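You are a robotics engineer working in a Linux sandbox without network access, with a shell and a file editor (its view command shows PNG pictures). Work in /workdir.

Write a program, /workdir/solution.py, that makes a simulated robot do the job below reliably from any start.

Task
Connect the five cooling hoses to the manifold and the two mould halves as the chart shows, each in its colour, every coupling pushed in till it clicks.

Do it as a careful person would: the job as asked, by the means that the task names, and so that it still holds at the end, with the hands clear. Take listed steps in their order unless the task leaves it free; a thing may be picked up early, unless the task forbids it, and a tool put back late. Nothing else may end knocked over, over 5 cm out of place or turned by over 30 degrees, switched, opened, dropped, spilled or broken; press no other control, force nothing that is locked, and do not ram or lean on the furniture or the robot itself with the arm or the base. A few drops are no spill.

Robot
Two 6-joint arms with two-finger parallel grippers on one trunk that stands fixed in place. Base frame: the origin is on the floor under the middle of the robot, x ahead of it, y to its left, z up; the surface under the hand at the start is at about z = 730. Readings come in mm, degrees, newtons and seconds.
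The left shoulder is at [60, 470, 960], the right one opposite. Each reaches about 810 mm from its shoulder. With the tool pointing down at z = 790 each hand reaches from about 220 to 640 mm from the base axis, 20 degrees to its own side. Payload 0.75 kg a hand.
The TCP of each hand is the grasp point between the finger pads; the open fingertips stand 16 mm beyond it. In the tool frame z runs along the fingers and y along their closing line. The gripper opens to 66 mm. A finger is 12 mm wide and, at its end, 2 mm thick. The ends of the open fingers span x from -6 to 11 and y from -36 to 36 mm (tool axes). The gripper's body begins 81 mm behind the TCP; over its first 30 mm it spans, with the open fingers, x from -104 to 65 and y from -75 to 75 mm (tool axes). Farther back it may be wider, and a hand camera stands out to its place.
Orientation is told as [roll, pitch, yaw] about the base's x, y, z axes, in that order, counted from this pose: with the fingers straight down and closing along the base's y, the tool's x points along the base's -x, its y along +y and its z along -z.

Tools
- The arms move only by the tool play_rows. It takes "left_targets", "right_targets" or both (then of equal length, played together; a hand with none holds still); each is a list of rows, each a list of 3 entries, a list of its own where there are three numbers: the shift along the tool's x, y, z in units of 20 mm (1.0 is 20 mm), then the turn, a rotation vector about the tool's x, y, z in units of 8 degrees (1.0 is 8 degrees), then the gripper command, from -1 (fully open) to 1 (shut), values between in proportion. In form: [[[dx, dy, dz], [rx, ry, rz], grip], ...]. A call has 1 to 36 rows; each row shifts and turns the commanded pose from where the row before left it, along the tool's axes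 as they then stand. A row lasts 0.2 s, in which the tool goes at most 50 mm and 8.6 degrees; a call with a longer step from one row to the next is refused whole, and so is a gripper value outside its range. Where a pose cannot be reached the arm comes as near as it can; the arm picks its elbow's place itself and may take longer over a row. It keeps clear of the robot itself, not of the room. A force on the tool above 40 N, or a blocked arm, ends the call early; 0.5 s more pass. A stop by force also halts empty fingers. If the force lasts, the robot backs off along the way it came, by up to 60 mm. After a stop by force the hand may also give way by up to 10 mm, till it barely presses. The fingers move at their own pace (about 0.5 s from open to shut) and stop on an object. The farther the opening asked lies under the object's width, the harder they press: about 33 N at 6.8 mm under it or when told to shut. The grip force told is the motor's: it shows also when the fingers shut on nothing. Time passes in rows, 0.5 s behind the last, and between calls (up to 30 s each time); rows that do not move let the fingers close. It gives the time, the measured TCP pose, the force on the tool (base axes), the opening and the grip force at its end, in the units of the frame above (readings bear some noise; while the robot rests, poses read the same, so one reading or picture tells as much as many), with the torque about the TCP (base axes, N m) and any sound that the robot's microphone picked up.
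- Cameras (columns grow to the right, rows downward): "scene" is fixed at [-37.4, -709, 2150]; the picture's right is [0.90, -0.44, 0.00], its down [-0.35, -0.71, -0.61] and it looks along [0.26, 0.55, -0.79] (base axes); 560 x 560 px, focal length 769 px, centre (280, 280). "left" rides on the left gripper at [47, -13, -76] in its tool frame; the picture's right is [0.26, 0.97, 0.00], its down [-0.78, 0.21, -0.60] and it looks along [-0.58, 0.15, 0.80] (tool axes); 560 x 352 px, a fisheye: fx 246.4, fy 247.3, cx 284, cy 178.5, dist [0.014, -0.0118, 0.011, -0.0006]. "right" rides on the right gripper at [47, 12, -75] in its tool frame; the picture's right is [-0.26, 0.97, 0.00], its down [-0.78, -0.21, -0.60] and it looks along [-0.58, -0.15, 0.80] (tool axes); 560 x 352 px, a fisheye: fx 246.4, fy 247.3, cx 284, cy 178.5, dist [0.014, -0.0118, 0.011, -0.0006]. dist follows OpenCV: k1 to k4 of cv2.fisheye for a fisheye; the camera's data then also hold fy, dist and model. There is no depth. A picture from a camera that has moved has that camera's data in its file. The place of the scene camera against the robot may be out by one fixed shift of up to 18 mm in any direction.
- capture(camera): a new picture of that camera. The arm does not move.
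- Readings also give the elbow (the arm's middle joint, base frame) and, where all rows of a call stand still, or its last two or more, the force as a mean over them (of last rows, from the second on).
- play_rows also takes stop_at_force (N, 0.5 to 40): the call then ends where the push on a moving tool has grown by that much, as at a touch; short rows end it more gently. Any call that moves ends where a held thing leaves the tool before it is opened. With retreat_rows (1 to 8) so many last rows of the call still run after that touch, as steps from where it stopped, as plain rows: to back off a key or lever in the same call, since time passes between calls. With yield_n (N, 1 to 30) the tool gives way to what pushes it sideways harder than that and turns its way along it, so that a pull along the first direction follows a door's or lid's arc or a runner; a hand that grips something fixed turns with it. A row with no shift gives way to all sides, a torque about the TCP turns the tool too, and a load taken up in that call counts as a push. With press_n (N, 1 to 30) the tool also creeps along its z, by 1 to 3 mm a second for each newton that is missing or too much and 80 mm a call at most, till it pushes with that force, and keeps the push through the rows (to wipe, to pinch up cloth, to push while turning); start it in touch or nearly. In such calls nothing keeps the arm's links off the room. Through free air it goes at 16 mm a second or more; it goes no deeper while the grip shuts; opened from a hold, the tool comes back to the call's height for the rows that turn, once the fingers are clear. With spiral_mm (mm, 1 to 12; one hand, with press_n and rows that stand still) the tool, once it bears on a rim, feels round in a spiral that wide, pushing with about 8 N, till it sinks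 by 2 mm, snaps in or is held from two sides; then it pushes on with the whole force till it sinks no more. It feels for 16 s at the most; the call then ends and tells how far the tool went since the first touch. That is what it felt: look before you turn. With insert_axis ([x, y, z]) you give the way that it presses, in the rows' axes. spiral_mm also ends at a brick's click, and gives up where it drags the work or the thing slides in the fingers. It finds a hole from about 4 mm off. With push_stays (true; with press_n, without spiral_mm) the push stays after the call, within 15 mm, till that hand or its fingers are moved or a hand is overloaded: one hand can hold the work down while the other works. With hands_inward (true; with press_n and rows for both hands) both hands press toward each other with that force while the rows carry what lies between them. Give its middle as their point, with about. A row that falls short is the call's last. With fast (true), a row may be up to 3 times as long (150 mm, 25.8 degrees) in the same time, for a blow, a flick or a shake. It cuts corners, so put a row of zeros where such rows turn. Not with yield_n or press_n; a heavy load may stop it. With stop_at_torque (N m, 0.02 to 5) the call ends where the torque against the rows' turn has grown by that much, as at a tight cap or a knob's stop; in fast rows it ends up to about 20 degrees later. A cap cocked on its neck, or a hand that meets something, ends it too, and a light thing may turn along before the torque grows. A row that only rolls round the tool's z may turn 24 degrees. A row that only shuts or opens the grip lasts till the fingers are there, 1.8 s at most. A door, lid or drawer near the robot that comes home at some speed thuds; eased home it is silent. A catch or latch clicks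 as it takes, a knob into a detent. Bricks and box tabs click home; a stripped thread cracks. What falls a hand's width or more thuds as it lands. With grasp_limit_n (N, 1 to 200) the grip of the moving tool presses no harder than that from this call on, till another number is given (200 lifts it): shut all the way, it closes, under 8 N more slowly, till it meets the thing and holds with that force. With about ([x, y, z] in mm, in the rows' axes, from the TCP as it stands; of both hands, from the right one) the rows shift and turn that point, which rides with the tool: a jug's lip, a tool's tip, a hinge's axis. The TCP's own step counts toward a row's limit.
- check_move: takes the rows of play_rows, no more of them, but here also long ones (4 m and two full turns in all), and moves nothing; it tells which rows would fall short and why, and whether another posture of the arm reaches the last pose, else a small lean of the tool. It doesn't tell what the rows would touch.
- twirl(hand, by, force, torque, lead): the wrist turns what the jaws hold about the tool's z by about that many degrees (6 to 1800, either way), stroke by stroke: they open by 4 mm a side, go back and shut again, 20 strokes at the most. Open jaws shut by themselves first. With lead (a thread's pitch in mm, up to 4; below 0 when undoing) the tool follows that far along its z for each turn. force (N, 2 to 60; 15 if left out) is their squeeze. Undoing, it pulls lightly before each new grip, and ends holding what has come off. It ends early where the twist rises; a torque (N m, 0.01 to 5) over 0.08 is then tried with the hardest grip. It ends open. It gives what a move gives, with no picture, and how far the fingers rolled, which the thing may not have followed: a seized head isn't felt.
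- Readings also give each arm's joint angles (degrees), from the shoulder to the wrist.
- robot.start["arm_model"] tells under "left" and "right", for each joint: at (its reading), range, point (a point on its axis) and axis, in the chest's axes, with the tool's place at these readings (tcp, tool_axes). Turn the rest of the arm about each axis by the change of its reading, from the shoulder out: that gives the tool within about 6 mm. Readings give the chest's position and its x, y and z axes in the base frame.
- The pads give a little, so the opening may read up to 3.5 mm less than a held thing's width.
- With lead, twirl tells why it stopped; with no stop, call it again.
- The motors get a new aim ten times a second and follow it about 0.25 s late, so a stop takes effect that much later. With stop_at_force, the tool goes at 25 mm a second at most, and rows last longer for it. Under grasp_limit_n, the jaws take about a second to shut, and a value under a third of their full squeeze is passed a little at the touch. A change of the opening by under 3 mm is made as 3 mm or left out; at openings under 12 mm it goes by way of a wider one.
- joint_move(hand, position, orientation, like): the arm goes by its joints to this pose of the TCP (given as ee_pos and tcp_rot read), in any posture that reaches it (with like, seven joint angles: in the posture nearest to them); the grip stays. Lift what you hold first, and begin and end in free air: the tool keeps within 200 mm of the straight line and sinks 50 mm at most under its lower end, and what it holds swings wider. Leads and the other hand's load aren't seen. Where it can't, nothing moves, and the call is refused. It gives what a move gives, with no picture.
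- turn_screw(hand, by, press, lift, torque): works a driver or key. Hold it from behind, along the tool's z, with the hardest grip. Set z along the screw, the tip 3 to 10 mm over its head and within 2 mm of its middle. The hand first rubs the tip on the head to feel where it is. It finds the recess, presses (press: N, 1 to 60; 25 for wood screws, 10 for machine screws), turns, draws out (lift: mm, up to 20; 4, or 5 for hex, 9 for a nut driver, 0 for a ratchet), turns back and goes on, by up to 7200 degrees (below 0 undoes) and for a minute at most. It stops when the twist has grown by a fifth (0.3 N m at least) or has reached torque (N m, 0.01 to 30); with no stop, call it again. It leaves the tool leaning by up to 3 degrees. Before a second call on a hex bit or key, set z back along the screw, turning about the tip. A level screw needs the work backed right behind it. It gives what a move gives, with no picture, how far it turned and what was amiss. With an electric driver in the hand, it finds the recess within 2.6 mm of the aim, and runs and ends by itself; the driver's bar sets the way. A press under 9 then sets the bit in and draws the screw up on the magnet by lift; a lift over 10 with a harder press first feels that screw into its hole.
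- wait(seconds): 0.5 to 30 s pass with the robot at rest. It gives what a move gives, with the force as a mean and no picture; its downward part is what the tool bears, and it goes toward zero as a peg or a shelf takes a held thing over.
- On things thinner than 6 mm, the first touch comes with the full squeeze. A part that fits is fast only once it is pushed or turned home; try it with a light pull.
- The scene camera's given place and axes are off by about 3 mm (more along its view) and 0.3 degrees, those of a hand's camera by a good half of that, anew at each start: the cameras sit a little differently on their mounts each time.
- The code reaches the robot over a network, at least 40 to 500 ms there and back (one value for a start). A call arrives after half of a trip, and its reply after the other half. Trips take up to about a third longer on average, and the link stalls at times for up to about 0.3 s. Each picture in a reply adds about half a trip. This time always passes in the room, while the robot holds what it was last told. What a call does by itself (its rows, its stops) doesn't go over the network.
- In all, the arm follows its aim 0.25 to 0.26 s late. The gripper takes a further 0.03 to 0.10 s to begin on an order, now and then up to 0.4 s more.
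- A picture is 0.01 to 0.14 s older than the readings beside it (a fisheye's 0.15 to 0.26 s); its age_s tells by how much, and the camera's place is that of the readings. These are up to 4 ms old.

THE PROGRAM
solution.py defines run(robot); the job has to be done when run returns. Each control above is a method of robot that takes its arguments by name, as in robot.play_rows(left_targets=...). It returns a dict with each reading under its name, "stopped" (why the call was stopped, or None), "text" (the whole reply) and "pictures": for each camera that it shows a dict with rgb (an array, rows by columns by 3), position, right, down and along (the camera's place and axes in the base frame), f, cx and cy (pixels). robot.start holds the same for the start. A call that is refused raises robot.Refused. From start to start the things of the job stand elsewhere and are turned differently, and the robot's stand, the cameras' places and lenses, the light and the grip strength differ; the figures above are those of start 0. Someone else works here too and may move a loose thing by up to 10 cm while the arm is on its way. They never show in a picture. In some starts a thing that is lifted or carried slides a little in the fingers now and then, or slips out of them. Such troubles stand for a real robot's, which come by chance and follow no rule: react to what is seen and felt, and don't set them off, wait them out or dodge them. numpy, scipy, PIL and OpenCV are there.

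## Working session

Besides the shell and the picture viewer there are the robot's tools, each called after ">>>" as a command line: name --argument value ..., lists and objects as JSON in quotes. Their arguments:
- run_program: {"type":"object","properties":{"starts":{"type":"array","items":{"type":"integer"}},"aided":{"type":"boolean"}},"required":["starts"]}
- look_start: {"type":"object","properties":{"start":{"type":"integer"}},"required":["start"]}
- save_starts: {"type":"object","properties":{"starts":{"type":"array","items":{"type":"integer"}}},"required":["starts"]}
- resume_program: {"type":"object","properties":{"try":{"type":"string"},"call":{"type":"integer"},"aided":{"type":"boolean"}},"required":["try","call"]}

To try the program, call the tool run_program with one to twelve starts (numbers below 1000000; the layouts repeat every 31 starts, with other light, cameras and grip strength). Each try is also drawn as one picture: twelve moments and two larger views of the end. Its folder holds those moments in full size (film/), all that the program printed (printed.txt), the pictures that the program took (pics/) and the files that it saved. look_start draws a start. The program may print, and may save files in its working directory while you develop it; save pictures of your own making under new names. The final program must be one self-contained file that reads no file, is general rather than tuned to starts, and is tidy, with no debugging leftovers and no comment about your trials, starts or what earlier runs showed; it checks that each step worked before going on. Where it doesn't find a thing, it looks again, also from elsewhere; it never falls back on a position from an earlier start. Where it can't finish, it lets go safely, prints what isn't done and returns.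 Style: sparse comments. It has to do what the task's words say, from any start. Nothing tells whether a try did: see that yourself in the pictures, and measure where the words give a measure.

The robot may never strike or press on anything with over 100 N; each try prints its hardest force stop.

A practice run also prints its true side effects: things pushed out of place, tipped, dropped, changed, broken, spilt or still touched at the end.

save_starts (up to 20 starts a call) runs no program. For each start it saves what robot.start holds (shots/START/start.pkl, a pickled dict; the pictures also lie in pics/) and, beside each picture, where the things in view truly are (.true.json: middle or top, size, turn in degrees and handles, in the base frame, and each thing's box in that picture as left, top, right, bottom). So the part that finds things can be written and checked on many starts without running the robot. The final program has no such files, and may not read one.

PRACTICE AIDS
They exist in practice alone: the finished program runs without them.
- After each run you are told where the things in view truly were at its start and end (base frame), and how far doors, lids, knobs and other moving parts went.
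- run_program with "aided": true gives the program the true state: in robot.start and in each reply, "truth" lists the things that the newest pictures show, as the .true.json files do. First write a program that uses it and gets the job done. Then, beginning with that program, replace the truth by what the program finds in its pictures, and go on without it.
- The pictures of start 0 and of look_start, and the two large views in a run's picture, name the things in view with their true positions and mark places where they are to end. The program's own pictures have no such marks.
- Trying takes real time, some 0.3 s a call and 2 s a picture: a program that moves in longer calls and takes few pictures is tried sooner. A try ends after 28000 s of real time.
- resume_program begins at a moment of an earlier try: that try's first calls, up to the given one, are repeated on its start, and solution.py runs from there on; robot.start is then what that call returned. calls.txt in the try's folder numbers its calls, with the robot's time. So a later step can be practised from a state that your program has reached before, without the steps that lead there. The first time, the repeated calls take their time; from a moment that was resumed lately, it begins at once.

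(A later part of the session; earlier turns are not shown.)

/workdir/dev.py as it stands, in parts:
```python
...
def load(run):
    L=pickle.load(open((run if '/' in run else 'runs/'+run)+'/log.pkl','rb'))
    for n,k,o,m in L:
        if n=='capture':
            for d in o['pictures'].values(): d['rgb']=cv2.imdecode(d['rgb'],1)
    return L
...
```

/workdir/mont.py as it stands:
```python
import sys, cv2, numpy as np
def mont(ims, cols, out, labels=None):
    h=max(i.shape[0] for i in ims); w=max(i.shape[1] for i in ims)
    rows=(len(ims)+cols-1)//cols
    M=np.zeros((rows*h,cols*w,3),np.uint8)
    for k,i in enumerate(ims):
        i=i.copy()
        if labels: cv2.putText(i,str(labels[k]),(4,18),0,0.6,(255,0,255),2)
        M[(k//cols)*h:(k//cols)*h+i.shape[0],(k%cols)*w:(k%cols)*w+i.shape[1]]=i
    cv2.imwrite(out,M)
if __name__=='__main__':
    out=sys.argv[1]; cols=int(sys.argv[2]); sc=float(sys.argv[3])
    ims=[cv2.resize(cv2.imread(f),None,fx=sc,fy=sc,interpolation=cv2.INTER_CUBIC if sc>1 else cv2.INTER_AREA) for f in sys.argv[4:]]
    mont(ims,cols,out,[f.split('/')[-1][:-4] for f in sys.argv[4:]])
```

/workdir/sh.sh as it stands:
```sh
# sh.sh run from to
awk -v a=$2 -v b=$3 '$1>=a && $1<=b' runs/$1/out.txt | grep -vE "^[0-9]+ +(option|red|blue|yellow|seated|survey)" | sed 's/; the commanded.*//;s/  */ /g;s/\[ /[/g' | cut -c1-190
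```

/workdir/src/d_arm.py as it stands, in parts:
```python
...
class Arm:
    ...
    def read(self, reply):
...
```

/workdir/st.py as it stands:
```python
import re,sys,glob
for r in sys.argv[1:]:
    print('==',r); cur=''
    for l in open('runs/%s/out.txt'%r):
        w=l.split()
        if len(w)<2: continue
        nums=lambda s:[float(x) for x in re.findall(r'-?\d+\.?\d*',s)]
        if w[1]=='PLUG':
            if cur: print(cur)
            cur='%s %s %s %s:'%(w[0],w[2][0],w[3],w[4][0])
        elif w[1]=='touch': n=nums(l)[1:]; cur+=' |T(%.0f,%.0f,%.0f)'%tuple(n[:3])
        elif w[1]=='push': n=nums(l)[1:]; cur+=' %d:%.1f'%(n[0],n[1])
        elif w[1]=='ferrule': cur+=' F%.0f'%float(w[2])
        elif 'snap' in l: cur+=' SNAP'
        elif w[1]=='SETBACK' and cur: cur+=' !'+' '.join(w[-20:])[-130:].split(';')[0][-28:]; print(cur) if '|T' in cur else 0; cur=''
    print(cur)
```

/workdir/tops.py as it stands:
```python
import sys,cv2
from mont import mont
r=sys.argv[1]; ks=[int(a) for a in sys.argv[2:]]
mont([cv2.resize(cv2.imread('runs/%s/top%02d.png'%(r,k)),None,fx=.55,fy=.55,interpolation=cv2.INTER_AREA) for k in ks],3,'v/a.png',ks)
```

```bash
cd /workdir && python3 tops.py 015_start22 1 2 3 4 5 6 7 8 9 10 11 12 && cp v/a.png v/b.png && python3 tops.py 015_start15 1 2 3 4 5 6 7 8 9 10 11 12; grep -E "PLUG|SHIFT|SETBACK| survey" runs/015_start22/out.txt | head -50 | cut -c1-170
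```

```text
26 survey 1 {'red': [12, 50, 51], 'blue': [11, 45, 45], 'yellow': [40, 65, 73]} cpu 12
26 SHIFT yellow 1 left False [ -35.6 -284.1   15.   -45.6   26.     0. ] 22.0 by [-150.8 -207.6   85.   -45.6   20.     0. ] to [-195.  -250.    30.   -90.6   20.     0. 
54 survey 2 {'red': [19, 56, 57], 'blue': [17, 58, 59], 'yellow': [16, 56, 56]} cpu 30
54 PLUG red B left [-107.9   28.5    7.7   74.3   20.     0. ] 30.0 cpu 32
109 survey 3 {'red': [14, 53, 58], 'blue': [11, 50, 54], 'yellow': [10, 55, 56]} cpu 46
109 PLUG red 3 left [-158.2 -409.9   10.8  -86.2   22.8  -20. ] 30.0 cpu 47
150 survey 4 {'red': [1, 45, 47], 'blue': [18, 48, 56], 'yellow': [19, 48, 58]} cpu 63
150 PLUG red F right [ -99.6 -552.1    7.7  -93.1   19.8    0. ] 30.0 cpu 65
267 SETBACK the coupling does not go in
283 survey 5 {'red': [5, 44, 44], 'blue': [12, 45, 49], 'yellow': [12, 52, 52]} cpu 84
283 PLUG red F right [-116.1 -581.1    7.6  -71.    19.3    0. ] 30.0 cpu 85
325 survey 6 {'red': [9, 48, 516], 'blue': [6, 44, 45], 'yellow': [7, 53, 53]} cpu 100
325 PLUG red 4 left [-107.6 -153.5    7.7   62.    20.8    0. ] 30.0 cpu 101
442 SETBACK the coupling does not go in
458 survey 7 {'red': [21, 50, 61], 'blue': [10, 45, 50], 'yellow': [32, 68, 70]} cpu 118
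458 SHIFT red 1 left False [-156.4 -178.9    6.6   76.     6.     0. ] 17.0 by [-160.5 -195.6   85.    76.     0.     0. ] to [-135. -235.   30.   76.    0.    0.] cpu 11
486 survey 8 {'red': [9, 47, 517], 'blue': [7, 42, 48], 'yellow': [5, 44, 44]} cpu 131
486 PLUG red 4 left [-116.7 -192.9    7.8   48.7   21.2    0. ] 30.0 cpu 131
552 survey 9 {'blue': [3, 42, 44], 'yellow': [5, 45, 45]} cpu 146
552 PLUG blue A left [-153.7  100.1    7.6   70.7   18.2    0. ] 30.0 cpu 147
630 survey 10 {'blue': [11, 49, 53], 'yellow': [0, 45, 46]} cpu 161
630 PLUG blue 1 left [-252.7 -329.3    8.9  -95.5   20.1   -7. ] 30.0 cpu 162
672 SETBACK the coupling does not latch
690 survey 11 {'blue': [23, 45, 67], 'yellow': [7, 46, 46]} cpu 173
690 PLUG yellow D left [-109.9 -109.1    8.1   62.7   10.3    7. ] 30.0 cpu 174
701 SETBACK stopped in row 29 (left hand): the arm was blocked; the commanded pose is now the measured one
717 survey 12 {'blue': [41, 86, 86], 'yellow': [21, 45]} cpu 183
717 SHIFT blue 1 left False [-158.9 -188.    50.4  -93.1   30.1    0. ] 22.0 by [-155.9 -133.1   85.   -93.1   20.     0. ] to [-105.  -160.    30.   -93.1   20.     0. ]
745 survey 13 {'blue': [40, 85, 85], 'yellow': [54, 65, 98]} cpu 192
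745 SHIFT blue 1 left False [-124.1 -207.5   49.1 -103.2   10.2    0. ] 22.0 by [-113.8 -163.3   85.  -103.2    0.     0. ] to [ -75.  -190.    30.  -103.2    0.     0. ]
772 survey 14 {'blue': [47, 92, 92], 'yellow': [35, 68, 100]} cpu 201
772 PLUG blue 2 left [-191.3  -97.8    7.7   83.7   20.8    0. ] 30.0 cpu 202
896 SETBACK the coupling does not go in
913 survey 15 {'blue': [81, 560], 'yellow': [30]} cpu 213
913 SHIFT blue 1 left False [-119.2 -182.4   30.5  -67.2    4.     0. ] 22.0 by [-135.5 -143.6   85.   -67.2    0.     0. ] to [-195.  -115.    30.   -97.2    0.     0. ]
932 SETBACK stopped in row 6 (left hand): the force on the tool passed its limit at 40 N (the readings are from after the stop); the commanded pose is now the measured on
933 SETBACK stopped in row 5 (left hand): the force on the tool passed its limit at 43 N (the readings are from after the stop); the commanded pose is now the measured on
945 survey 18 {'blue': [64, 560], 'yellow': [30]} cpu 218
945 SHIFT blue 1 left False [-225.6 -109.5  195.8 -177.   -67.     0. ] 22.0 by [-240.  -113.   207.5 -177.    20.     0. ] to [-240.  -70.   30. -162.   20.    0.] cpu 2
957 SETBACK the fingers did not shut on it
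969 survey 19 {'blue': [57, 560], 'yellow': [30]} cpu 226
969 SHIFT blue 1 left False [-302.2 -211.1  247.7 -133.    89.     0. ] 22.0 by [-240.  -179.   248.3 -133.     0.     0. ] to [-195. -175.   30. -133.    0.    0.] cpu 2
972 SETBACK it is not where it was
984 survey 20 {'blue': [53, 560], 'yellow': [30]} cpu 232
984 SHIFT blue 1 left False [-169.2  -29.7  211.1   57.5   89.     0. ] 22.0 by [-206.8  -88.8  211.6   57.5    0.     0. ] to [-210.  -100.    30.    57.5    0.     0. ]
987 SETBACK it is not where it was
999 survey 21 {'blue': [52, 560], 'yellow': [30]} cpu 237
999 SHIFT blue 1 left False [-272.9 -141.9  171.  -153.    88.     0. ] 22.0 by [-210.5 -110.1  172.  -153.     0.     0. ] to [-135. -160.   30. -123.    0.    0.] cpu 2
1002 SETBACK it is not where it was
1014 survey 22 {'blue': [64, 560], 'yellow': [30]} cpu 243
```

View /workdir/v/b.png

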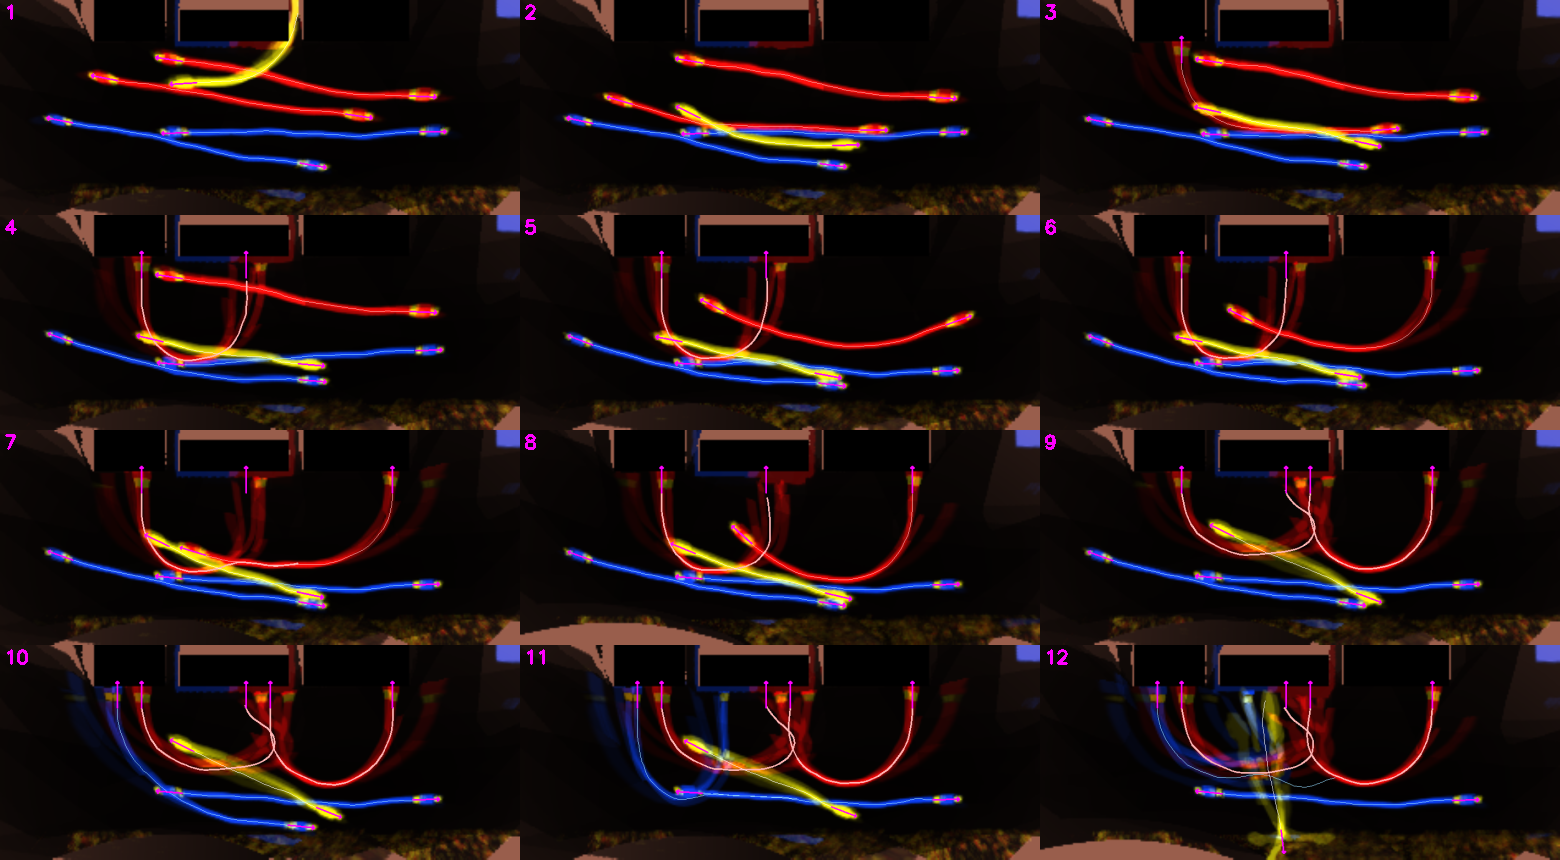

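View /workdir/v/a.png

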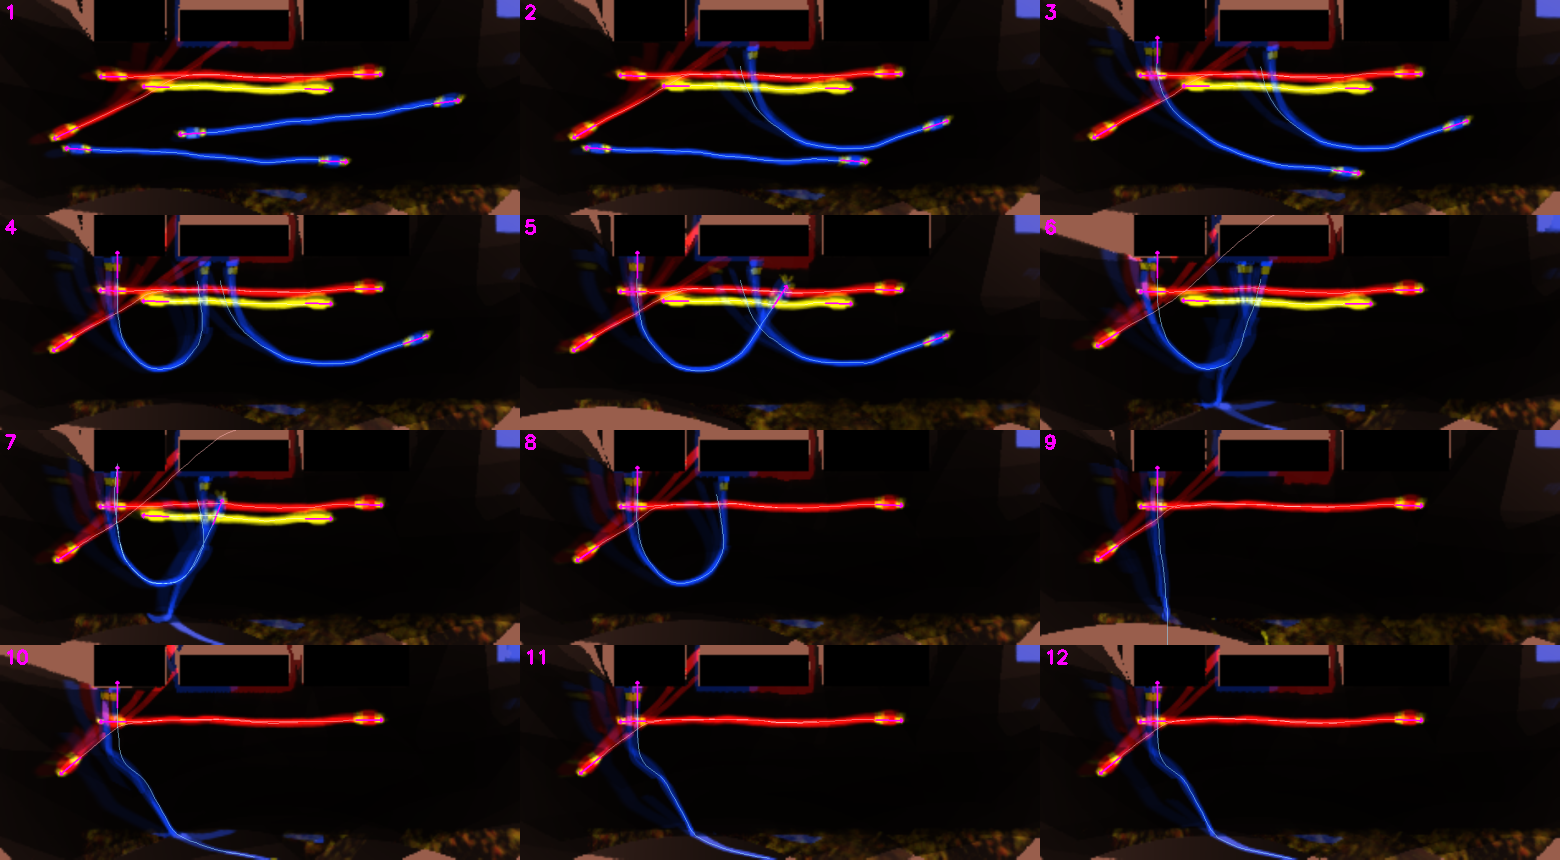

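```bash
cd /workdir && grep -E "PLUG|SHIFT|SETBACK" runs/015_start15/out.txt | head -22 | cut -c1-190; python3 st.py 015_start15 015_start22 015_start0 015_start7
```

```text
28 PLUG blue 2 left [-166.4 -140.1    7.7   94.    20.5    0. ] 30.0 cpu 14
56 SETBACK the coupling fell out of the socket
70 PLUG blue A left [-194.    67.     7.7   86.6   20.4    0. ] 30.0 cpu 30
146 PLUG blue 1 left [-235.8 -341.3    7.7  -97.4   20.6    0. ] 30.0 cpu 43
175 SETBACK the coupling fell out of the socket
189 SHIFT blue 1 left False [ -63.9 -148.3   44.2    8.     8.     0. ] 22.0 by [ -98.9 -150.8   85.     8.     0.     0. ] to [-180. -160.   30.  -22.    0.    0.] cpu 57
200 SETBACK stopped in row 9 (left hand): the force on the tool passed its limit at 40 N (the readings are from after the stop); the commanded pose is now the measured one
218 PLUG blue 1 left [ -75.7 -256.1   16.1  -33.    22.5   -7. ] 25.0 cpu 70
247 SETBACK the coupling fell out of the socket
261 SHIFT blue 1 left False [ -59.2 -183.4   35.4  -14.   -12.     0. ] 22.0 by [ -98.6 -181.5   85.   -14.     0.     0. ] to [-165. -175.   30.  -44.    0.    0.] cpu 85
274 SETBACK stopped in row 9 (left hand): the force on the tool passed its limit at 40 N (the readings are from after the stop); the commanded pose is now the measured one
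292 PLUG yellow E left [ -84.8 -361.7    8.9  -90.5   21.4    7. ] 25.0 cpu 98
325 SETBACK stopped in row 2 (left hand): the arm was blocked; the commanded pose is now the measured one
341 SHIFT blue 1 left False [ -97.7 -153.6   29.6    7.    16.     0. ] 22.0 by [-145.6 -159.5   85.     7.     0.     0. ] to [-195. -145.   30.  -23.    0.    0.] cpu 106
371 SHIFT blue 1 left False [-215.8  -14.7   26.3 -175.     4.     0. ] 22.0 by [-173.9  -11.    85.  -175.    20.     0. ] to [ -90.  -55.   30. -115.   20.    0.] cpu 112
401 SHIFT blue 1 left False [-302.6 -230.     8.   -99.5    0.   -26. ] 22.0 by [-240.  -218.4   85.   -99.5    0.     0. ] to [-225.  -220.    30.   -84.5    0.     0. ] cpu 117
404 SETBACK it is not where it was
418 SHIFT blue 1 left False [-278.7 -123.7    8.8 -116.3   20.   -13. ] 22.0 by [-240.   -81.4   85.  -116.3   20.     0. ] to [-195.   -85.    30.  -101.3   20.     0. ] cpu 122
421 SETBACK it is not where it was
435 PLUG red B left [-140.7   83.9    7.2  129.4   12.4    0. ] 30.0 cpu 127
448 SETBACK the coupling is not seen in the fingers
466 SHIFT blue 1 left False [-226.3  -77.7   27.9 -155.    -4.     0. ] 22.0 by [-192.   -61.7   85.  -155.    20.     0. ] to [ -90. -115.   30. -125.   20.    0.] cpu 132
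== 015_start15
28 b 2 l: |T(2,-1,-2) 4:1.8 9:1.8 14:6.6 19:7.6 23:7.9 26:8.9 !pling fell out of the socket
70 b A l: |T(2,-1,-1) 4:1.9 9:2.0 14:2.1 |T(2,0,-1) 4:2.1 9:2.7 14:5.9 19:8.5 23:9.8 26:10.1 F6 8:-11.5 16:-10.7 22:-9.3 26:-8.1 30:-7.6 F9 8:-11.6 16:-10.4 SNAP 22:-5.2
146 b 1 l: |T(2,-0,-2) 4:2.1 9:2.8 14:7.3 19:8.3 23:9.0 26:10.0 !pling fell out of the socket
218 b 1 l: |T(1,-0,-1) 4:2.6 9:3.5 14:6.9 19:8.5 23:9.6 26:11.0 !pling fell out of the socket
292 y E l: |T(-0,-1,-1) 4:0.8 9:1.4 14:5.7 19:7.8 !t hand): the arm was blocked
560 r B l: |T(1,-1,-1) 4:1.3 9:1.6 14:1.9 |T(2,-0,-2) 4:2.2 9:4.6 14:7.7 19:8.8 23:9.1 26:9.4 F9 8:-9.4 16:-8.2 22:-7.2 26:-5.9 SNAP 30:-2.3
695 b 1 l: |T(2,-0,-2) 4:2.3 9:2.3 14:4.0 |T(-0,-1,-2) 4:-0.2 9:-0.3 14:-0.0 |T(2,0,2) 4:1.9 9:2.8 14:5.0 19:5.8 23:7.0 26:7.7 !pling fell out of the socket
795 r 3 l: |T(1,0,-2) 4:1.4 9:2.2 14:7.1 19:8.2 23:10.0 SNAP 26:14.5 !TBACK it is not where it was
1026 r F r: |T(2,-0,-2) 4:3.5 9:7.0 14:8.9 19:9.8 SNAP 23:14.4
1069 r 4 l: |T(1,-1,-1) 4:1.5 9:2.4 14:4.5 19:8.0 23:9.4 26:11.1 !pling fell out of the socket
1246 r 4 l: |T(2,-0,-1) 4:3.1 9:4.4 14:7.8 19:8.2 23:8.3 26:8.6 F6 8:-11.4 16:-9.2 SNAP 22:-3.5 !TBACK it is not where it was

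== 015_start22
54 r B l: |T(2,0,-1) 4:3.3 9:4.4 14:9.0 19:9.4 23:10.2 26:11.0 F9 8:-9.3 16:-9.4 22:-8.4 26:-6.7 SNAP 30:-1.5
109 r 3 l: |T(-1,-1,-1) 4:1.7 9:2.7 14:6.9 19:8.6 SNAP 23:12.8
150 r F r: |T(0,0,-2) 4:0.2 9:0.2 14:0.4 |T(1,1,-0) 4:0.7 9:0.7 14:0.8 |T(0,0,3) 4:0.5 9:0.6 14:0.7 |T(1,1,-3) 4:0.9 9:1.0 14:1.3 |T(1,3,-0) 4:0.5 9:0.5 14:0.7 |T(1,-3,-1) 4:0.8 9:0.8 14:1.0 |T(0,1,4) 4:0.3 9:0.3 14:0.6 |T(1,-0,-6) 4:1.2 9:1.3 14:1.4 ! the coupling does not go in
283 r F r: |T(0,-1,-0) 4:1.1 9:2.8 14:8.4 19:10.2 SNAP 23:14.9
325 r 4 l: |T(1,-1,-0) 4:1.2 9:1.3 14:1.6 |T(1,-2,1) 4:1.6 9:1.8 14:1.8 |T(0,-1,1) 4:0.6 9:0.7 14:1.0 |T(1,-2,-4) 4:0.8 9:0.8 14:1.1 |T(-0,1,-1) 4:-0.1 9:0.0 14:0.2 |T(1,-4,1) 4:1.5 9:1.7 14:1.5 |T(0,-0,3) 4:0.1 9:0.3 14:0.6 |T(1,-0,-4) 4:0.7 9:1.0 14:1.1 ! the coupling does not go in
486 r 4 l: |T(-2,-1,-2) 4:0.8 9:0.9 14:4.8 19:8.0 23:8.8 26:11.3 F9 8:-5.8 16:-4.5 22:-3.9 26:-3.4 30:-2.7 33:0.4 F9 8:-5.3 16:-4.2 SNAP 22:1.0
552 b A l: |T(2,1,-0) 4:1.9 9:2.0 14:2.0 |T(1,-1,-1) 4:0.8 9:0.9 14:0.9 |T(1,-0,1) 4:0.8 9:0.7 14:0.9 |T(2,0,-4) 4:2.1 9:2.6 14:5.7 19:10.1 23:11.1 SNAP 26:15.4
630 b 1 l: |T(1,0,-1) 4:1.3 9:1.7 14:6.7 19:7.3 23:7.7 26:9.6 F9 8:-10.2 16:-10.1 22:-8.9 26:-8.6 SNAP ! the coupling does not latch
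772 b 2 l: |T(-2,-2,-3) 4:-1.8 9:-1.6 14:-1.3 |T(0,-0,-0) 4:0.5 9:0.5 14:0.6 |T(1,-1,3) 4:0.9 9:1.0 14:1.2 |T(1,1,-4) 4:0.9 9:0.9 14:1.2 |T(0,2,-1) 4:0.5 9:0.6 14:0.8 |T(0,-3,-2) 4:0.6 9:0.7 14:1.0 |T(1,-0,4) 4:0.9 9:1.1 14:1.3 |T(2,-0,-6) 4:1.7 9:1.8 14:1.9 ! the coupling does not go in
1347 b C l: |T(1,-1,-0) 4:5.2 9:8.3 14:9.3 19:10.2 23:10.6 26:11.7 !pling fell out of the socket

== 015_start0
57 r 3 l: |T(2,-1,-2) 4:2.5 9:2.9 14:5.8 19:8.8 23:10.3 26:12.3 F6 8:-14.8 16:-14.1 22:-11.2 26:-9.9 F6 8:-11.0 16:-9.7 22:-8.8 26:-8.0 30:-7.4 F6 8:-14.0 16:-13.0 22:-11.4 SNAP 26:-4.9
138 r B l: |T(2,0,0) 4:3.3 9:3.5 14:3.7 |T(2,0,-2) 4:1.8 9:2.1 14:4.5 19:8.1 23:9.2 26:9.4 F0 8:-7.4 16:-6.0 22:-5.7 26:-5.0 !ngs are from after the stop)
237 r B l: |T(2,-1,-2) 4:2.9 9:4.3 14:6.9 19:10.5 23:11.8 26:12.0 F6 8:-11.3 16:-10.1 22:-9.0 26:-8.3 30:-6.6 33:-4.8 F8 8:-10.4 16:-10.1 SNAP 22:-5.5
304 y E r: |T(-1,2,0) 4:0.8 9:1.2 14:1.5 |T(-2,2,-1) 4:1.0 9:1.9 14:5.8 19:7.4 23:7.8 SNAP 26:12.1
391 y D r: |T(1,0,0) 4:1.2 9:2.4 14:5.0 19:6.1 23:8.6 26:9.1 F12 8:-4.9 16:-4.7 22:-4.1 26:-2.3 !t hand): the arm was blocked
449 y D r: |T(3,1,-2) 4:4.0 9:4.1 14:5.3 19:8.6 23:9.6 26:10.1 F14 8:-4.6 16:-4.0 22:-3.7 26:-3.0 !t hand): the arm was blocked
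509 y D l: |T(2,-1,-0) 4:2.4 9:3.9 14:7.2 19:7.6 23:8.9 !t hand): the arm was blocked
584 y D l: |T(0,-1,1) 4:1.1 9:2.4 14:5.7 19:6.0 23:7.3 !t hand): the arm was blocked
636 y D r: |T(0,3,-4) 4:0.5 9:0.6 14:0.6 |T(3,1,-1) 4:4.3 9:4.6 14:6.1 19:9.9 23:10.6 26:11.2 F14 8:-3.5 16:-3.5 22:-3.4 26:-3.0 SNAP 30:4.1
706 b A l: |T(2,-1,-1) 4:2.2 9:2.2 14:2.2 |T(1,-2,-0) 4:1.0 9:1.0 14:1.0 |T(1,1,1) 4:0.9 9:1.0 14:1.2 |T(2,-0,-1) 4:2.8 9:4.5 14:8.8 19:9.7 23:12.0 26:16.7 F9 8:-11.9 16:-11.1 SNAP 22:-6.6
800 b 1 l: |T(1,1,-1) 4:1.2 9:1.3 14:1.6 |T(2,-0,-1) 4:1.8 9:1.9 14:4.4 19:8.0 23:8.4 26:8.6 F5 8:-15.1 !the held thing left the tool
866 b 2 l: |T(1,-1,-1) 4:1.8 9:5.0 14:9.1 19:9.3 23:9.6 26:9.9 F6 8:-12.9 16:-11.9 22:-10.3 SNAP 26:-5.2
920 b C r: |T(-1,2,0) 4:-1.4 9:-1.3 14:3.2 |T(-4,2,-2) 4:-3.5 9:-3.4 14:-3.4 |T(2,1,1) 4:2.2 9:3.7 14:7.2 19:8.1 23:8.2 26:8.7 F9 8:-9.4 16:-7.6 SNAP 22:-2.8
1037 b 1 l: |T(-4,-2,-3) 4:-3.9 9:-3.9 14:-4.0 |T(2,-1,-1) 4:2.8 9:3.3 14:7.6 19:8.3 23:10.7 26:15.7 F9 8:-10.5 16:-9.3 22:-8.0 SNAP 26:-3.6
1128 r F r: |T(1,-1,-1) 4:2.5 9:3.5 14:7.2 19:8.4 23:9.5 SNAP 26:13.4
1202 r 4 l: |T(1,-0,2) 4:1.2 9:1.2 14:1.5 |T(0,-1,1) 4:0.5 9:0.6 14:0.6 |T(1,-0,1) 4:0.8 9:0.8 14:0.9 |T(1,-1,-4) 4:3.2 9:3.9 14:6.0 19:9.8 23:10.8 26:11.3 F9 8:-9.8 16:-9.2 22:-8.7 SNAP 26:-4.3
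== 015_start7
26 r B l: |T(1,0,-2) 4:1.9 9:2.7 14:3.4 |T(-0,1,0) 4:0.7 9:1.8 14:4.9 19:6.0 23:6.3 26:7.0 F9 8:-13.0 16:-12.6 22:-11.0 SNAP 26:-7.4
90 r 3 l: |T(1,0,-1) 4:1.6 9:2.0 14:6.2 19:6.5 23:7.0 26:7.9 F8 8:-13.0 16:-12.0 22:-10.4 SNAP 26:-6.3
145 b A l: |T(1,0,-1) 4:1.3 9:2.0 14:4.9 19:7.6 23:7.9 26:9.1 F6 8:-14.6 16:-13.6 22:-11.1 SNAP 26:-7.6
197 b 1 l: |T(2,-0,-2) 4:2.6 9:3.9 14:7.3 19:7.9 23:8.0 26:8.3 F8 8:-13.8 16:-12.3 22:-11.0 SNAP 26:-7.2
272 b 2 l: |T(2,-0,-3) 4:3.1 9:3.9 14:7.8 19:8.1 23:8.3 26:8.5 !pling fell out of the socket
315 y E l: |T(1,-1,-1) 4:1.2 9:1.5 14:2.5 |T(0,-1,-0) 4:1.3 9:2.0 14:6.5 19:6.9 !t hand): the arm was blocked
383 y E r: |T(-3,2,-3) 4:-2.7 9:-2.7 14:-2.6 |T(2,1,-0) 4:2.6 9:3.1 14:5.6 19:8.7 23:9.0 26:9.0 F0 8:13.9 16:26.2 !ngs are from after the stop)
455 y D r: |T(1,0,-1) 4:1.8 9:2.7 14:6.8 19:7.2 23:7.6 26:8.9 F14 8:2.6 16:4.7 22:5.6 26:6.0 !t hand): the arm was blocked
514 y D r: |T(1,1,-1) 4:1.4 9:2.0 14:4.6 19:8.0 23:8.2 26:8.2 F0 8:-2.6 16:-1.1 22:26.0 !ngs are from after the stop)
691 r 4 l: |T(1,-1,-1) 4:1.8 9:3.3 14:6.8 19:7.0 23:7.3 26:7.6 !pling fell out of the socket
739 r F r: |T(1,0,-1) 4:0.7 9:0.7 14:0.8 |T(1,1,-1) 4:1.4 9:1.4 14:1.4 |T(1,0,2) 4:0.7 9:0.7 14:0.7 |T(2,0,-2) 4:1.5 9:1.5 14:1.6 |T(1,3,-1) 4:0.9 9:0.9 14:1.1 |T(1,-2,-1) 4:0.9 9:1.0 14:1.0 |T(1,1,4) 4:1.0 9:1.0 14:1.0 |T(2,-0,-4) 4:3.3 9:4.3 14:7.8 19:8.5 23:9.0 26:9.5 F6 8:-9.9 16:-8.3 22:-7.2 26:-5.5 SNAP 30:0.0 !TBACK it is not where it was
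1086 r 4 l: |T(2,-1,-0) 4:2.9 9:4.9 14:6.1 19:8.5 23:8.6 26:9.5 F9 8:-9.8 16:-9.7 22:-9.7 26:-9.6 30:-9.4 !t hand): the arm was blocked
1144 r 4 l: |T(2,-0,-1) 4:1.7 9:2.3 14:3.5 |T(0,-1,-0) 4:0.0 9:0.0 14:0.0 |T(2,0,2) 4:2.5 9:3.3 14:4.0 19:5.1 23:5.5 26:5.7 !pling fell out of the socket
1216 r 4 l: |T(2,-0,-0) 4:2.2 9:3.0 14:5.9 19:7.3 23:8.7 26:8.9 F9 8:-12.0 16:-11.7 22:-11.4 26:-11.4 30:-10.9 !t hand): the arm was blocked
1273 r 4 l: |T(2,-0,-0) 4:2.2 9:4.4 14:6.0 19:8.5 23:8.7 26:8.7 F9 8:-11.5 16:-11.3 22:-11.2 26:-10.7 30:-10.2 !t hand): the arm was blocked
1329 r 4 l: |T(2,-1,-2) 4:2.3 9:4.2 14:8.1 19:8.3 23:8.5 26:8.6 F9 8:-10.7 16:-10.8 22:-9.0 26:-8.2 SNAP 30:-3.9
```

```bash
cd /workdir && sh sh.sh 015_start0 54 260
```

```text
57 PLUG red 3 left [-146.2 -330.9 7.7 -97.5 19.9 0. ] 30.0 cpu 29
60 hover [-148.1 -335.3 8.1] [-1.5 -1.3 -2.1] -98 0 m 1.06 TRUE [-2.6 0.2 0.3] tilt 90
62 hover [-146.8 -336.4 8.2] [1.3 -1.2 0.1] -98 0 m 1.06 TRUE [-3.7 1.1 0.5] tilt 90
67 down [0.6 0.6 0.4 0.1 0.1 0.1] [-4.9 6.8 3.2]
68 down [0.7 0.7 1.8 0.1 0. 0.1] [-5. 6. 3.4]
69 shut 14.4 [-0.4 -1.4 -0.4 -0. -0.1 0.3] [-4.8 6.1 3.3]
72 held [-3.3 0.5 14.9] from [-3.8 -0. 14.8] ang [-0.7 20. ] m 0.85 ['C', '3', 'D'] now [-23.2 0.9 -3.8] TRUE [-4.5 -0.1 2.2] tilt 89
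74 held [-3.2 0.6 14.9] from [-3.8 -0. 14.8] ang [-0.8 20. ] m 0.94 ['C', '3', 'D', 'A'] now [-16.2 -0.8 -6.9] TRUE [-4.6 -0.3 2.6] tilt 90
76 near [-5.8 -0.7 0.8]
77 near [-4.3 -0.1 0.3]
78 touch [2.1 -0.6 -1.5] [-6.4 5.1 1.2]
79 push 4 [2.5 -0.2 -1.5] [-2.6 -0.9 -3.7]
80 push 9 [2.9 -0.1 -1.6] [-5.9 -1.7 -6.2]
81 push 14 [5.8 -0.2 -0.2] [-6.8 -4.3 -6. ]
82 push 19 [8.8 -0.3 1.3] [-22.4 7.3 -1. ]
83 push 23 [10.3 -0.7 1.1] [-28. 8.5 0.8]
84 push 26 [12.3 -0.7 0.8] [-33.6 10.4 1. ]
87 in socket [-19.1 1.2 -0. ] m 0.24 TRUE [-1.7 -0.3 -1.3] tilt 93
92 ferrule 6.0 [-2.2 -0.5 1.6 0.3 -0.3 0. ]
93 push 8 [-14.8 -1.4 2.2] [-10.1 3.6 2.3]
94 push 16 [-14.1 -1.5 2.7] [-16.5 2.1 2.4]
95 push 22 [-11.2 -2.8 4.8] [-24.2 5.7 2.2]
96 push 26 [-9.9 -3.7 5.9] [-34.5 8.9 3.3]
99 in socket [-17.8 0.4 0. ] m 0.28 TRUE [-1.1 -0.4 -1.4] tilt 92
104 ferrule 6.2 [0.2 -0.8 0.9 -0.9 0.2 0.5]
105 push 8 [-11. -0.3 1.2] [-12.6 4.1 3.9]
106 push 16 [-9.7 -0.8 1.9] [-18.7 4.3 3.2]
107 push 22 [-8.8 -1.3 2.4] [-24.4 5.5 2.1]
108 push 26 [-8. -1.9 2.2] [-30.7 7.4 3.4]
109 push 30 [-7.4 -2.1 2.9] [-34.4 7.2 2.4]
112 in socket [-19.9 -0.1 -0. ] m 0.29 TRUE [0.1 0.1 -1.4] tilt 93
117 ferrule 6.0 [-0.5 0.3 0.4 0.1 0. -0. ]
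118 push 8 [-14. 0.2 0.7] [-13.9 4.3 0.2]
119 push 16 [-13. -0.5 1.8] [-15.6 0.8 1.2]
120 push 22 [-11.4 -0.1 2.8] [-18.8 -1. 0.5]
121 ** None snap
121 push 26 [-4.9 -0.6 7.6] [-27.5 6.5 -1.6]
123 pull [-2. -0.1 -0.8 0.3 -0.3 0.1] [7.6 -2.8 -4. ]
138 PLUG red B left [-42.3 109.8 8.7 59.6 17.7 -7. ] 30.0 cpu 47
141 hover [-36.9 114.9 6.8] [3.9 2.1 -3.4] 59 0 m 1.06 TRUE [-4.2 -1. 1.9] tilt 90
143 hover [-35.9 116.2 6.1] [1. 1.3 -0.7] 59 0 m 1.06 TRUE [-5.2 -2.3 2.5] tilt 90
146 down [-1.5 0.1 -0.3 -0.1 0. 0.4] [-5.3 0.5 3. ]
147 down [-1.6 -1.1 2.4 -0. 0. 0.3] [-11.2 -2. 12.7]
148 shut 14.4 [1.7 0.8 -0.5 -0.2 -0. 0.1] [-5.9 0.3 5.9]
151 held [-4.7 0.4 18.3] from [-3.8 -0. 18.3] ang [-0.7 19.9] m 1.06 ['B', '2'] now [-24.4 -0.5 -4.1] TRUE [-5.3 -0.9 3.7] tilt 90
153 held [-4.6 0.6 18.3] from [-3.8 -0. 18.3] ang [-0. 19.9] m 1.06 ['B', '2'] now [-17.2 -1.2 -8.1] TRUE [-5.5 -0.5 3.9] tilt 90
155 near [-6.2 -0. 1.1]
156 near [-3.6 -0.3 0.7]
157 near [-3.5 -1.7 -0. ]
158 touch [1.6 0.2 0. ] [-4.3 0.5 0.9]
159 push 4 [3.3 0. 1. ] [-7.8 2.7 2.6]
160 push 9 [3.5 0.1 0.8] [-15.3 3.3 1.9]
161 push 14 [3.7 -0.1 0.5] [-20.1 3.7 3.8]
164 held [-4.2 1. 18.3] from [-3.8 -0. 18.3] ang [-0.2 19.8] m 1.00 ['B', '2'] now [-24.6 0.3 -2. ] TRUE [-5.7 -0.7 3.6] tilt 91
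166 held [-4.4 0.6 18.3] from [-3.8 -0. 18.3] ang [-0. 19.8] m 1.05 ['B', '2'] now [-18.9 -0.3 -7.9] TRUE [-5.4 -1. 4.3] tilt 90
168 near [-3.4 -1.6 2. ]
169 near [-7.3 1.1 -1.3]
170 near [-3.5 -0. -0.9]
171 touch [1.7 0.4 -1.5] [-5.5 1.8 2. ]
172 push 4 [1.8 0.4 -1.6] [-3.7 0.2 -7.1]
173 push 9 [2.1 0.4 -1.4] [-7. -0.2 -5.2]
174 push 14 [4.5 0.1 0.2] [-8.9 0.8 -7.5]
175 push 19 [8.1 -0. 2.3] [-20.9 2.9 -2. ]
176 push 23 [9.2 -0.1 1.7] [-29.9 5.8 2.9]
177 push 26 [9.4 -0.3 1.6] [-31.1 3.1 2.5]
180 in socket [-20.9 0.4 -0.1] m 1.06 TRUE [1.1 -0.5 -2.3] tilt 95
185 ferrule 0.0 [0.8 -2.2 1.7 -0.2 0.2 0.2]
186 push 8 [-7.4 -0.2 3.4] [-5.2 0.4 0.7]
187 push 16 [-6. -0.4 3.7] [-23.5 2.4 5.3]
188 push 22 [-5.7 -0.8 3.2] [-29.1 4. 5.8]
189 push 26 [-5. -2.4 3.7] [-31.1 1.4 4.9]
190 ** stopped in row 2 (left hand): the force on the tool passed its limit at 40 N (the readings are from after the stop)
190 SETBACK stopped in row 2 (left hand): the force on the tool passed its limit at 40 N (the readings are from after the stop)
208 SHIFT red 1 left False [-59.2 -48.6 38.4 5.2 0. 0. ] 22.0 by [-98.9 -49.9 85. 5.2 0. 0. ] to [-105. -55. 30. 5.2 0. 0. ] cpu 67
211 hover hose [-0. 0. 0.] 0.87
213 hover hose [-0. 0. 0.] 0.86
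217 down [1.2 -2.1 1. 0.2 -0.1 -0.4] [0.6 -1.6 1.3]
218 down [0.9 -2. 1.2 0.1 0.1 -0.3] [0.5 -0.7 1.2]
219 shut 6.0 [0. -0.4 -3. 0.2 -0.2 -0.1] [1.3 -0.2 2. ]
237 PLUG red B left [-155. 63.1 7.5 64. 17.8 0. ] 30.0 cpu 86
240 hover [-152.2 67.7 6.7] [1.5 1.9 -3.8] 64 -1 m 1.06 TRUE [-3.1 0.1 1.9] tilt 90
242 hover [-151.9 69.1 6.8] [0.3 1.3 0.1] 64 0 m 1.06 TRUE [-3.4 -1.2 1.8] tilt 90
247 down [-1.3 0. -0.3 -0.3 0. 0.5] [-4.8 0.5 2.7]
248 down [-1.2 -0.1 1.1 -0.3 0.1 0.5] [-7.4 -0.5 8.8]
249 shut 14.4 [0.7 0.1 -1. -0.3 0. 0.2] [-4.9 0.1 4.9]
252 held [-4.2 0.7 16.3] from [-3.8 -0. 16.3] ang [-0.4 19.9] m 1.06 ['B', '2'] now [-24.2 0.2 -7.3] TRUE [-4.8 -0.2 2.8] tilt 90
254 held [-4.1 0.6 16.3] from [-3.8 -0. 16.3] ang [-0.3 19.9] m 1.06 ['B', '2'] now [-15.9 -0.3 -6.7] TRUE [-5.2 -0.5 3.2] tilt 90
256 near [-6.4 -0.4 -0.1]
257 near [-4.4 0.6 1.7]
258 near [-4.2 -0.4 1.3]
259 touch [2.4 -1.2 -2.1] [-6.3 1. 1.1]
260 push 4 [2.9 0.1 -1.8] [-6.9 -0.1 -5.4]
```

```bash
cd /workdir && sh sh.sh 015_start7 26 90; sed -n 30,62p runs/015_start7/calls.txt | cut -c1-150; python3 - <<'E'
exec(open('dev.py').read())
L=load('015_start7')
for e in L[40:70]:
    if e[0]=='capture':
        for t in e[2]['truth']: print(t)
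        print(); break
print(L[45][2].keys())
E
```

```text
26 PLUG red B left [-119. -5.9 7.7 87.5 20.8 0. ] 30.0 cpu 14
29 hover [-115.6 -2.2 7.3] [3.3 1.6 -5.4] 87 -1 m 1.06 TRUE [-8.8 0.3 0.3] tilt 90
31 hover [-115.8 -2.7 7.2] [-0.2 -0.5 -0.1] 87 -1 m 1.06 TRUE [-8.6 0.8 0.4] tilt 90
33 down [0.7 -0.6 2. -0.2 -0.1 0. ] [1.1 -0.9 2.9]
34 down [0.5 -1.1 2.5 -0.6 -0. -0. ] [0.1 -0.5 3.6]
35 shut 14.4 [0.8 0. -0. -0.5 0.1 -0.2] [0.3 -1.9 3.5]
38 held [-3.6 0.2 15.6] from [-3.8 -0. 15.7] ang [0.6 19.8] m 1.06 ['B', '2', '3'] now [-21.3 1.3 -3.1] TRUE [-8.3 0.2 0.3] tilt 91
40 held [-3.6 0.4 15.6] from [-3.8 -0. 15.7] ang [0.6 19.8] m 1.06 ['B', '2', '3'] now [-15.9 0.1 -7.7] TRUE [-8.8 0.3 -0.2] tilt 91
42 near [-5. -0.3 1.7]
43 near [-4. -0.1 0.4]
44 touch [1.4 0.5 -2. ] [-7.4 1.7 0.3]
45 push 4 [1.9 0.6 -2.2] [0.3 -0.9 -5. ]
46 push 9 [2.7 0.6 -1.7] [-5.9 0.3 -6.3]
47 push 14 [3.4 0.5 -1.5] [-9.4 -1.6 -7.5]
50 held [-3.6 -0.3 15.7] from [-3.8 -0. 15.7] ang [0.7 20. ] m 1.03 ['B', '2', '3'] now [-24. -0.5 -3.2] TRUE [-9.1 0.5 -0.2] tilt 88
52 held [-3.9 0.5 15.7] from [-3.8 -0. 15.7] ang [-0.1 20. ] m 1.05 ['B', '2', '3'] now [-16.7 -0.3 -5.8] TRUE [-8.2 0.9 -0.3] tilt 88
54 near [-4.8 -0.4 -0. ]
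55 near [-4.5 -0.7 -1. ]
56 near [-3.2 -0.7 -0.2]
57 touch [-0.1 0.6 0.5] [-9. 2.4 5.7]
58 push 4 [0.7 0.4 0.7] [-6.5 2.2 1.2]
59 push 9 [1.8 0.1 0.9] [-10.6 3.1 -0.2]
60 push 14 [4.9 -0.3 1.6] [-15.5 1.8 -1.9]
61 push 19 [6. -0.2 1.5] [-23.3 3.5 -0.5]
62 push 23 [6.3 -0.4 1.3] [-28.2 2.5 0.8]
63 push 26 [7. -0.4 1.1] [-28.2 0.7 -0.1]
66 in socket [-18.5 -0.6 -0.1] m 0.99 TRUE [-6.1 1. -2.7] tilt 92
69 ferrule 8.6 [0.6 -0.1 0.7 0.1 0.3 0.1]
70 push 8 [-13. -2. 1.6] [-14. 2.5 2.1]
71 push 16 [-12.6 -2.2 1.7] [-13.5 -1. 1.9]
72 push 22 [-11. -2. 2.3] [-24.6 2.6 0.4]
73 ** None snap
73 push 26 [-7.4 -1.2 4.5] [-26.7 3.1 0.3]
75 pull [-0.5 -0.1 0.1 0.4 0.1 -0.3] [12.4 -1.7 -4.5]
90 PLUG red 3 left [-157.8 -404.9 7.7 -79.4 20.6 0. ] 25.0 cpu 29
30 47.3 s play_rows
31 47.4 s capture
32 48.8 s play_rows
33 50.3 s play_rows
34 51.7 s play_rows
35 52.7 s play_rows
36 58.9 s play_rows
37 60.5 s play_rows
38 60.6 s capture
39 62.1 s play_rows
40 62.2 s capture
41 63.4 s play_rows
42 64.4 s play_rows
43 65.4 s play_rows
44 67.0 s play_rows
45 68.0 s play_rows
46 69.0 s play_rows
47 70.0 s play_rows
48 71.4 s play_rows
49 72.6 s play_rows
50 72.7 s capture
51 74.1 s play_rows
52 74.1 s capture
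53 75.4 s play_rows
54 76.4 s play_rows
55 77.4 s play_rows
56 78.4 s play_rows
57 80.0 s play_rows
58 81.0 s play_rows
59 82.0 s play_rows
60 83.0 s play_rows
61 84.0 s play_rows
62 84.9 s play_rows
{'name': 'blue hose', 'centre': [284.0, 123.0, 734.0], 'corners': [[288.0, -87.0, 738.0], [283.0, 333.0, 738.0], [283.0, 333.0, 738.0], [288.0, -87.0, 738.0]], 'top_z': 738.0}
{'name': 'blue hose coupling', 'centre': [283.0, 357.0, 738.0], 'size': [16.0, 16.0, 48.0], 'yaw': -179.0, 'tilt': 90, 'foot_top_z': [728.0, 748.0]}
{'name': 'blue hose coupling', 'centre': [289.0, -111.0, 738.0], 'size': [16.0, 16.0, 48.0], 'yaw': 1.0, 'tilt': 90, 'foot_top_z': [728.0, 748.0]}
{'name': 'blue hose', 'centre': [324.0, 157.0, 734.0], 'corners': [[329.0, -53.0, 738.0], [323.0, 367.0, 738.0], [323.0, 367.0, 738.0], [329.0, -53.0, 738.0]], 'top_z': 738.0}
{'name': 'blue hose coupling', 'centre': [322.0, 391.0, 738.0], 'size': [16.0, 16.0, 48.0], 'yaw': -179.0, 'tilt': 90, 'foot_top_z': [728.0, 748.0]}
{'name': 'blue hose coupling', 'centre': [329.0, -77.0, 738.0], 'size': [16.0, 16.0, 48.0], 'yaw': 1.0, 'tilt': 90, 'foot_top_z': [728.0, 748.0]}
{'name': 'red hose', 'centre': [474.0, 124.0, 735.0], 'corners': [[475.0, -86.0, 738.0], [476.0, 334.0, 738.0], [476.0, 334.0, 738.0], [475.0, -86.0, 738.0]], 'top_z': 738.0}
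{'name': 'red hose coupling', 'centre': [476.0, 358.0, 738.0], 'size': [16.0, 16.0, 48.0], 'yaw': 180.0, 'tilt': 90, 'foot_top_z': [728.0, 748.0]}
{'name': 'red hose coupling', 'centre': [475.0, -110.0, 738.0], 'size': [16.0, 16.0, 48.0], 'yaw': 0.0, 'tilt': 90, 'foot_top_z': [728.0, 748.0]}
{'name': 'red hose', 'centre': [347.0, 177.0, 747.0], 'corners': [[443.0, 327.0, 769.0], [395.0, 318.0, 762.0], [351.0, -21.0, 738.0], [351.0, -21.0, 738.0]], 'top_z': 769.0}
{'name': 'red hose coupling', 'centre': [467.0, 327.0, 769.0], 'size': [16.0, 16.0, 48.0], 'yaw': 82.0, 'tilt': 91, 'foot_top_z': [760.0, 779.0]}
{'name': 'yellow hose', 'centre': [423.0, 150.0, 735.0], 'corners': [[426.0, 275.0, 738.0], [426.0, 275.0, 738.0], [420.0, 25.0, 738.0], [420.0, 25.0, 738.0]], 'top_z': 738.0}
{'name': 'yellow hose coupling', 'centre': [426.0, 299.0, 738.0], 'size': [16.0, 16.0, 48.0], 'yaw': -2.0, 'tilt': 90, 'foot_top_z': [730.0, 746.0]}
{'name': 'green riser block', 'centre': [320.0, -345.0, 755.0], 'size': [40.0, 56.0, 50.0], 'yaw': -90.0, 'tilt': 0, 'foot_top_z': [730.0, 780.0]}
{'name': 'black ejector plate', 'centre': [320.0, -468.0, 737.0], 'size': [128.0, 56.0, 14.0], 'yaw': -90.0, 'tilt': 0, 'foot_top_z': [730.0, 744.0]}
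{'name': 'green riser block', 'centre': [410.0, -345.0, 755.0], 'size': [40.0, 56.0, 50.0], 'yaw': -90.0, 'tilt': 0, 'foot_top_z': [730.0, 780.0]}

dict_keys(['stopped', 'clock', 'left_ee_pos', 'left_tcp_rot', 'left_contact_force', 'left_ft_torque', 'left_gripper_width', 'left_finger_force', 'left_joint angles', 'left_elbow', 'right_ee_pos', 'right_tcp_rot', 'right_contact_force', 'right_ft_torque', 'right_gripper_width', 'right_finger_force', 'right_joint angles', 'right_elbow', "left joints allow a turn about the tool's z of", 'chest position', 'chest axes', 'truth', 'pictures'])
```

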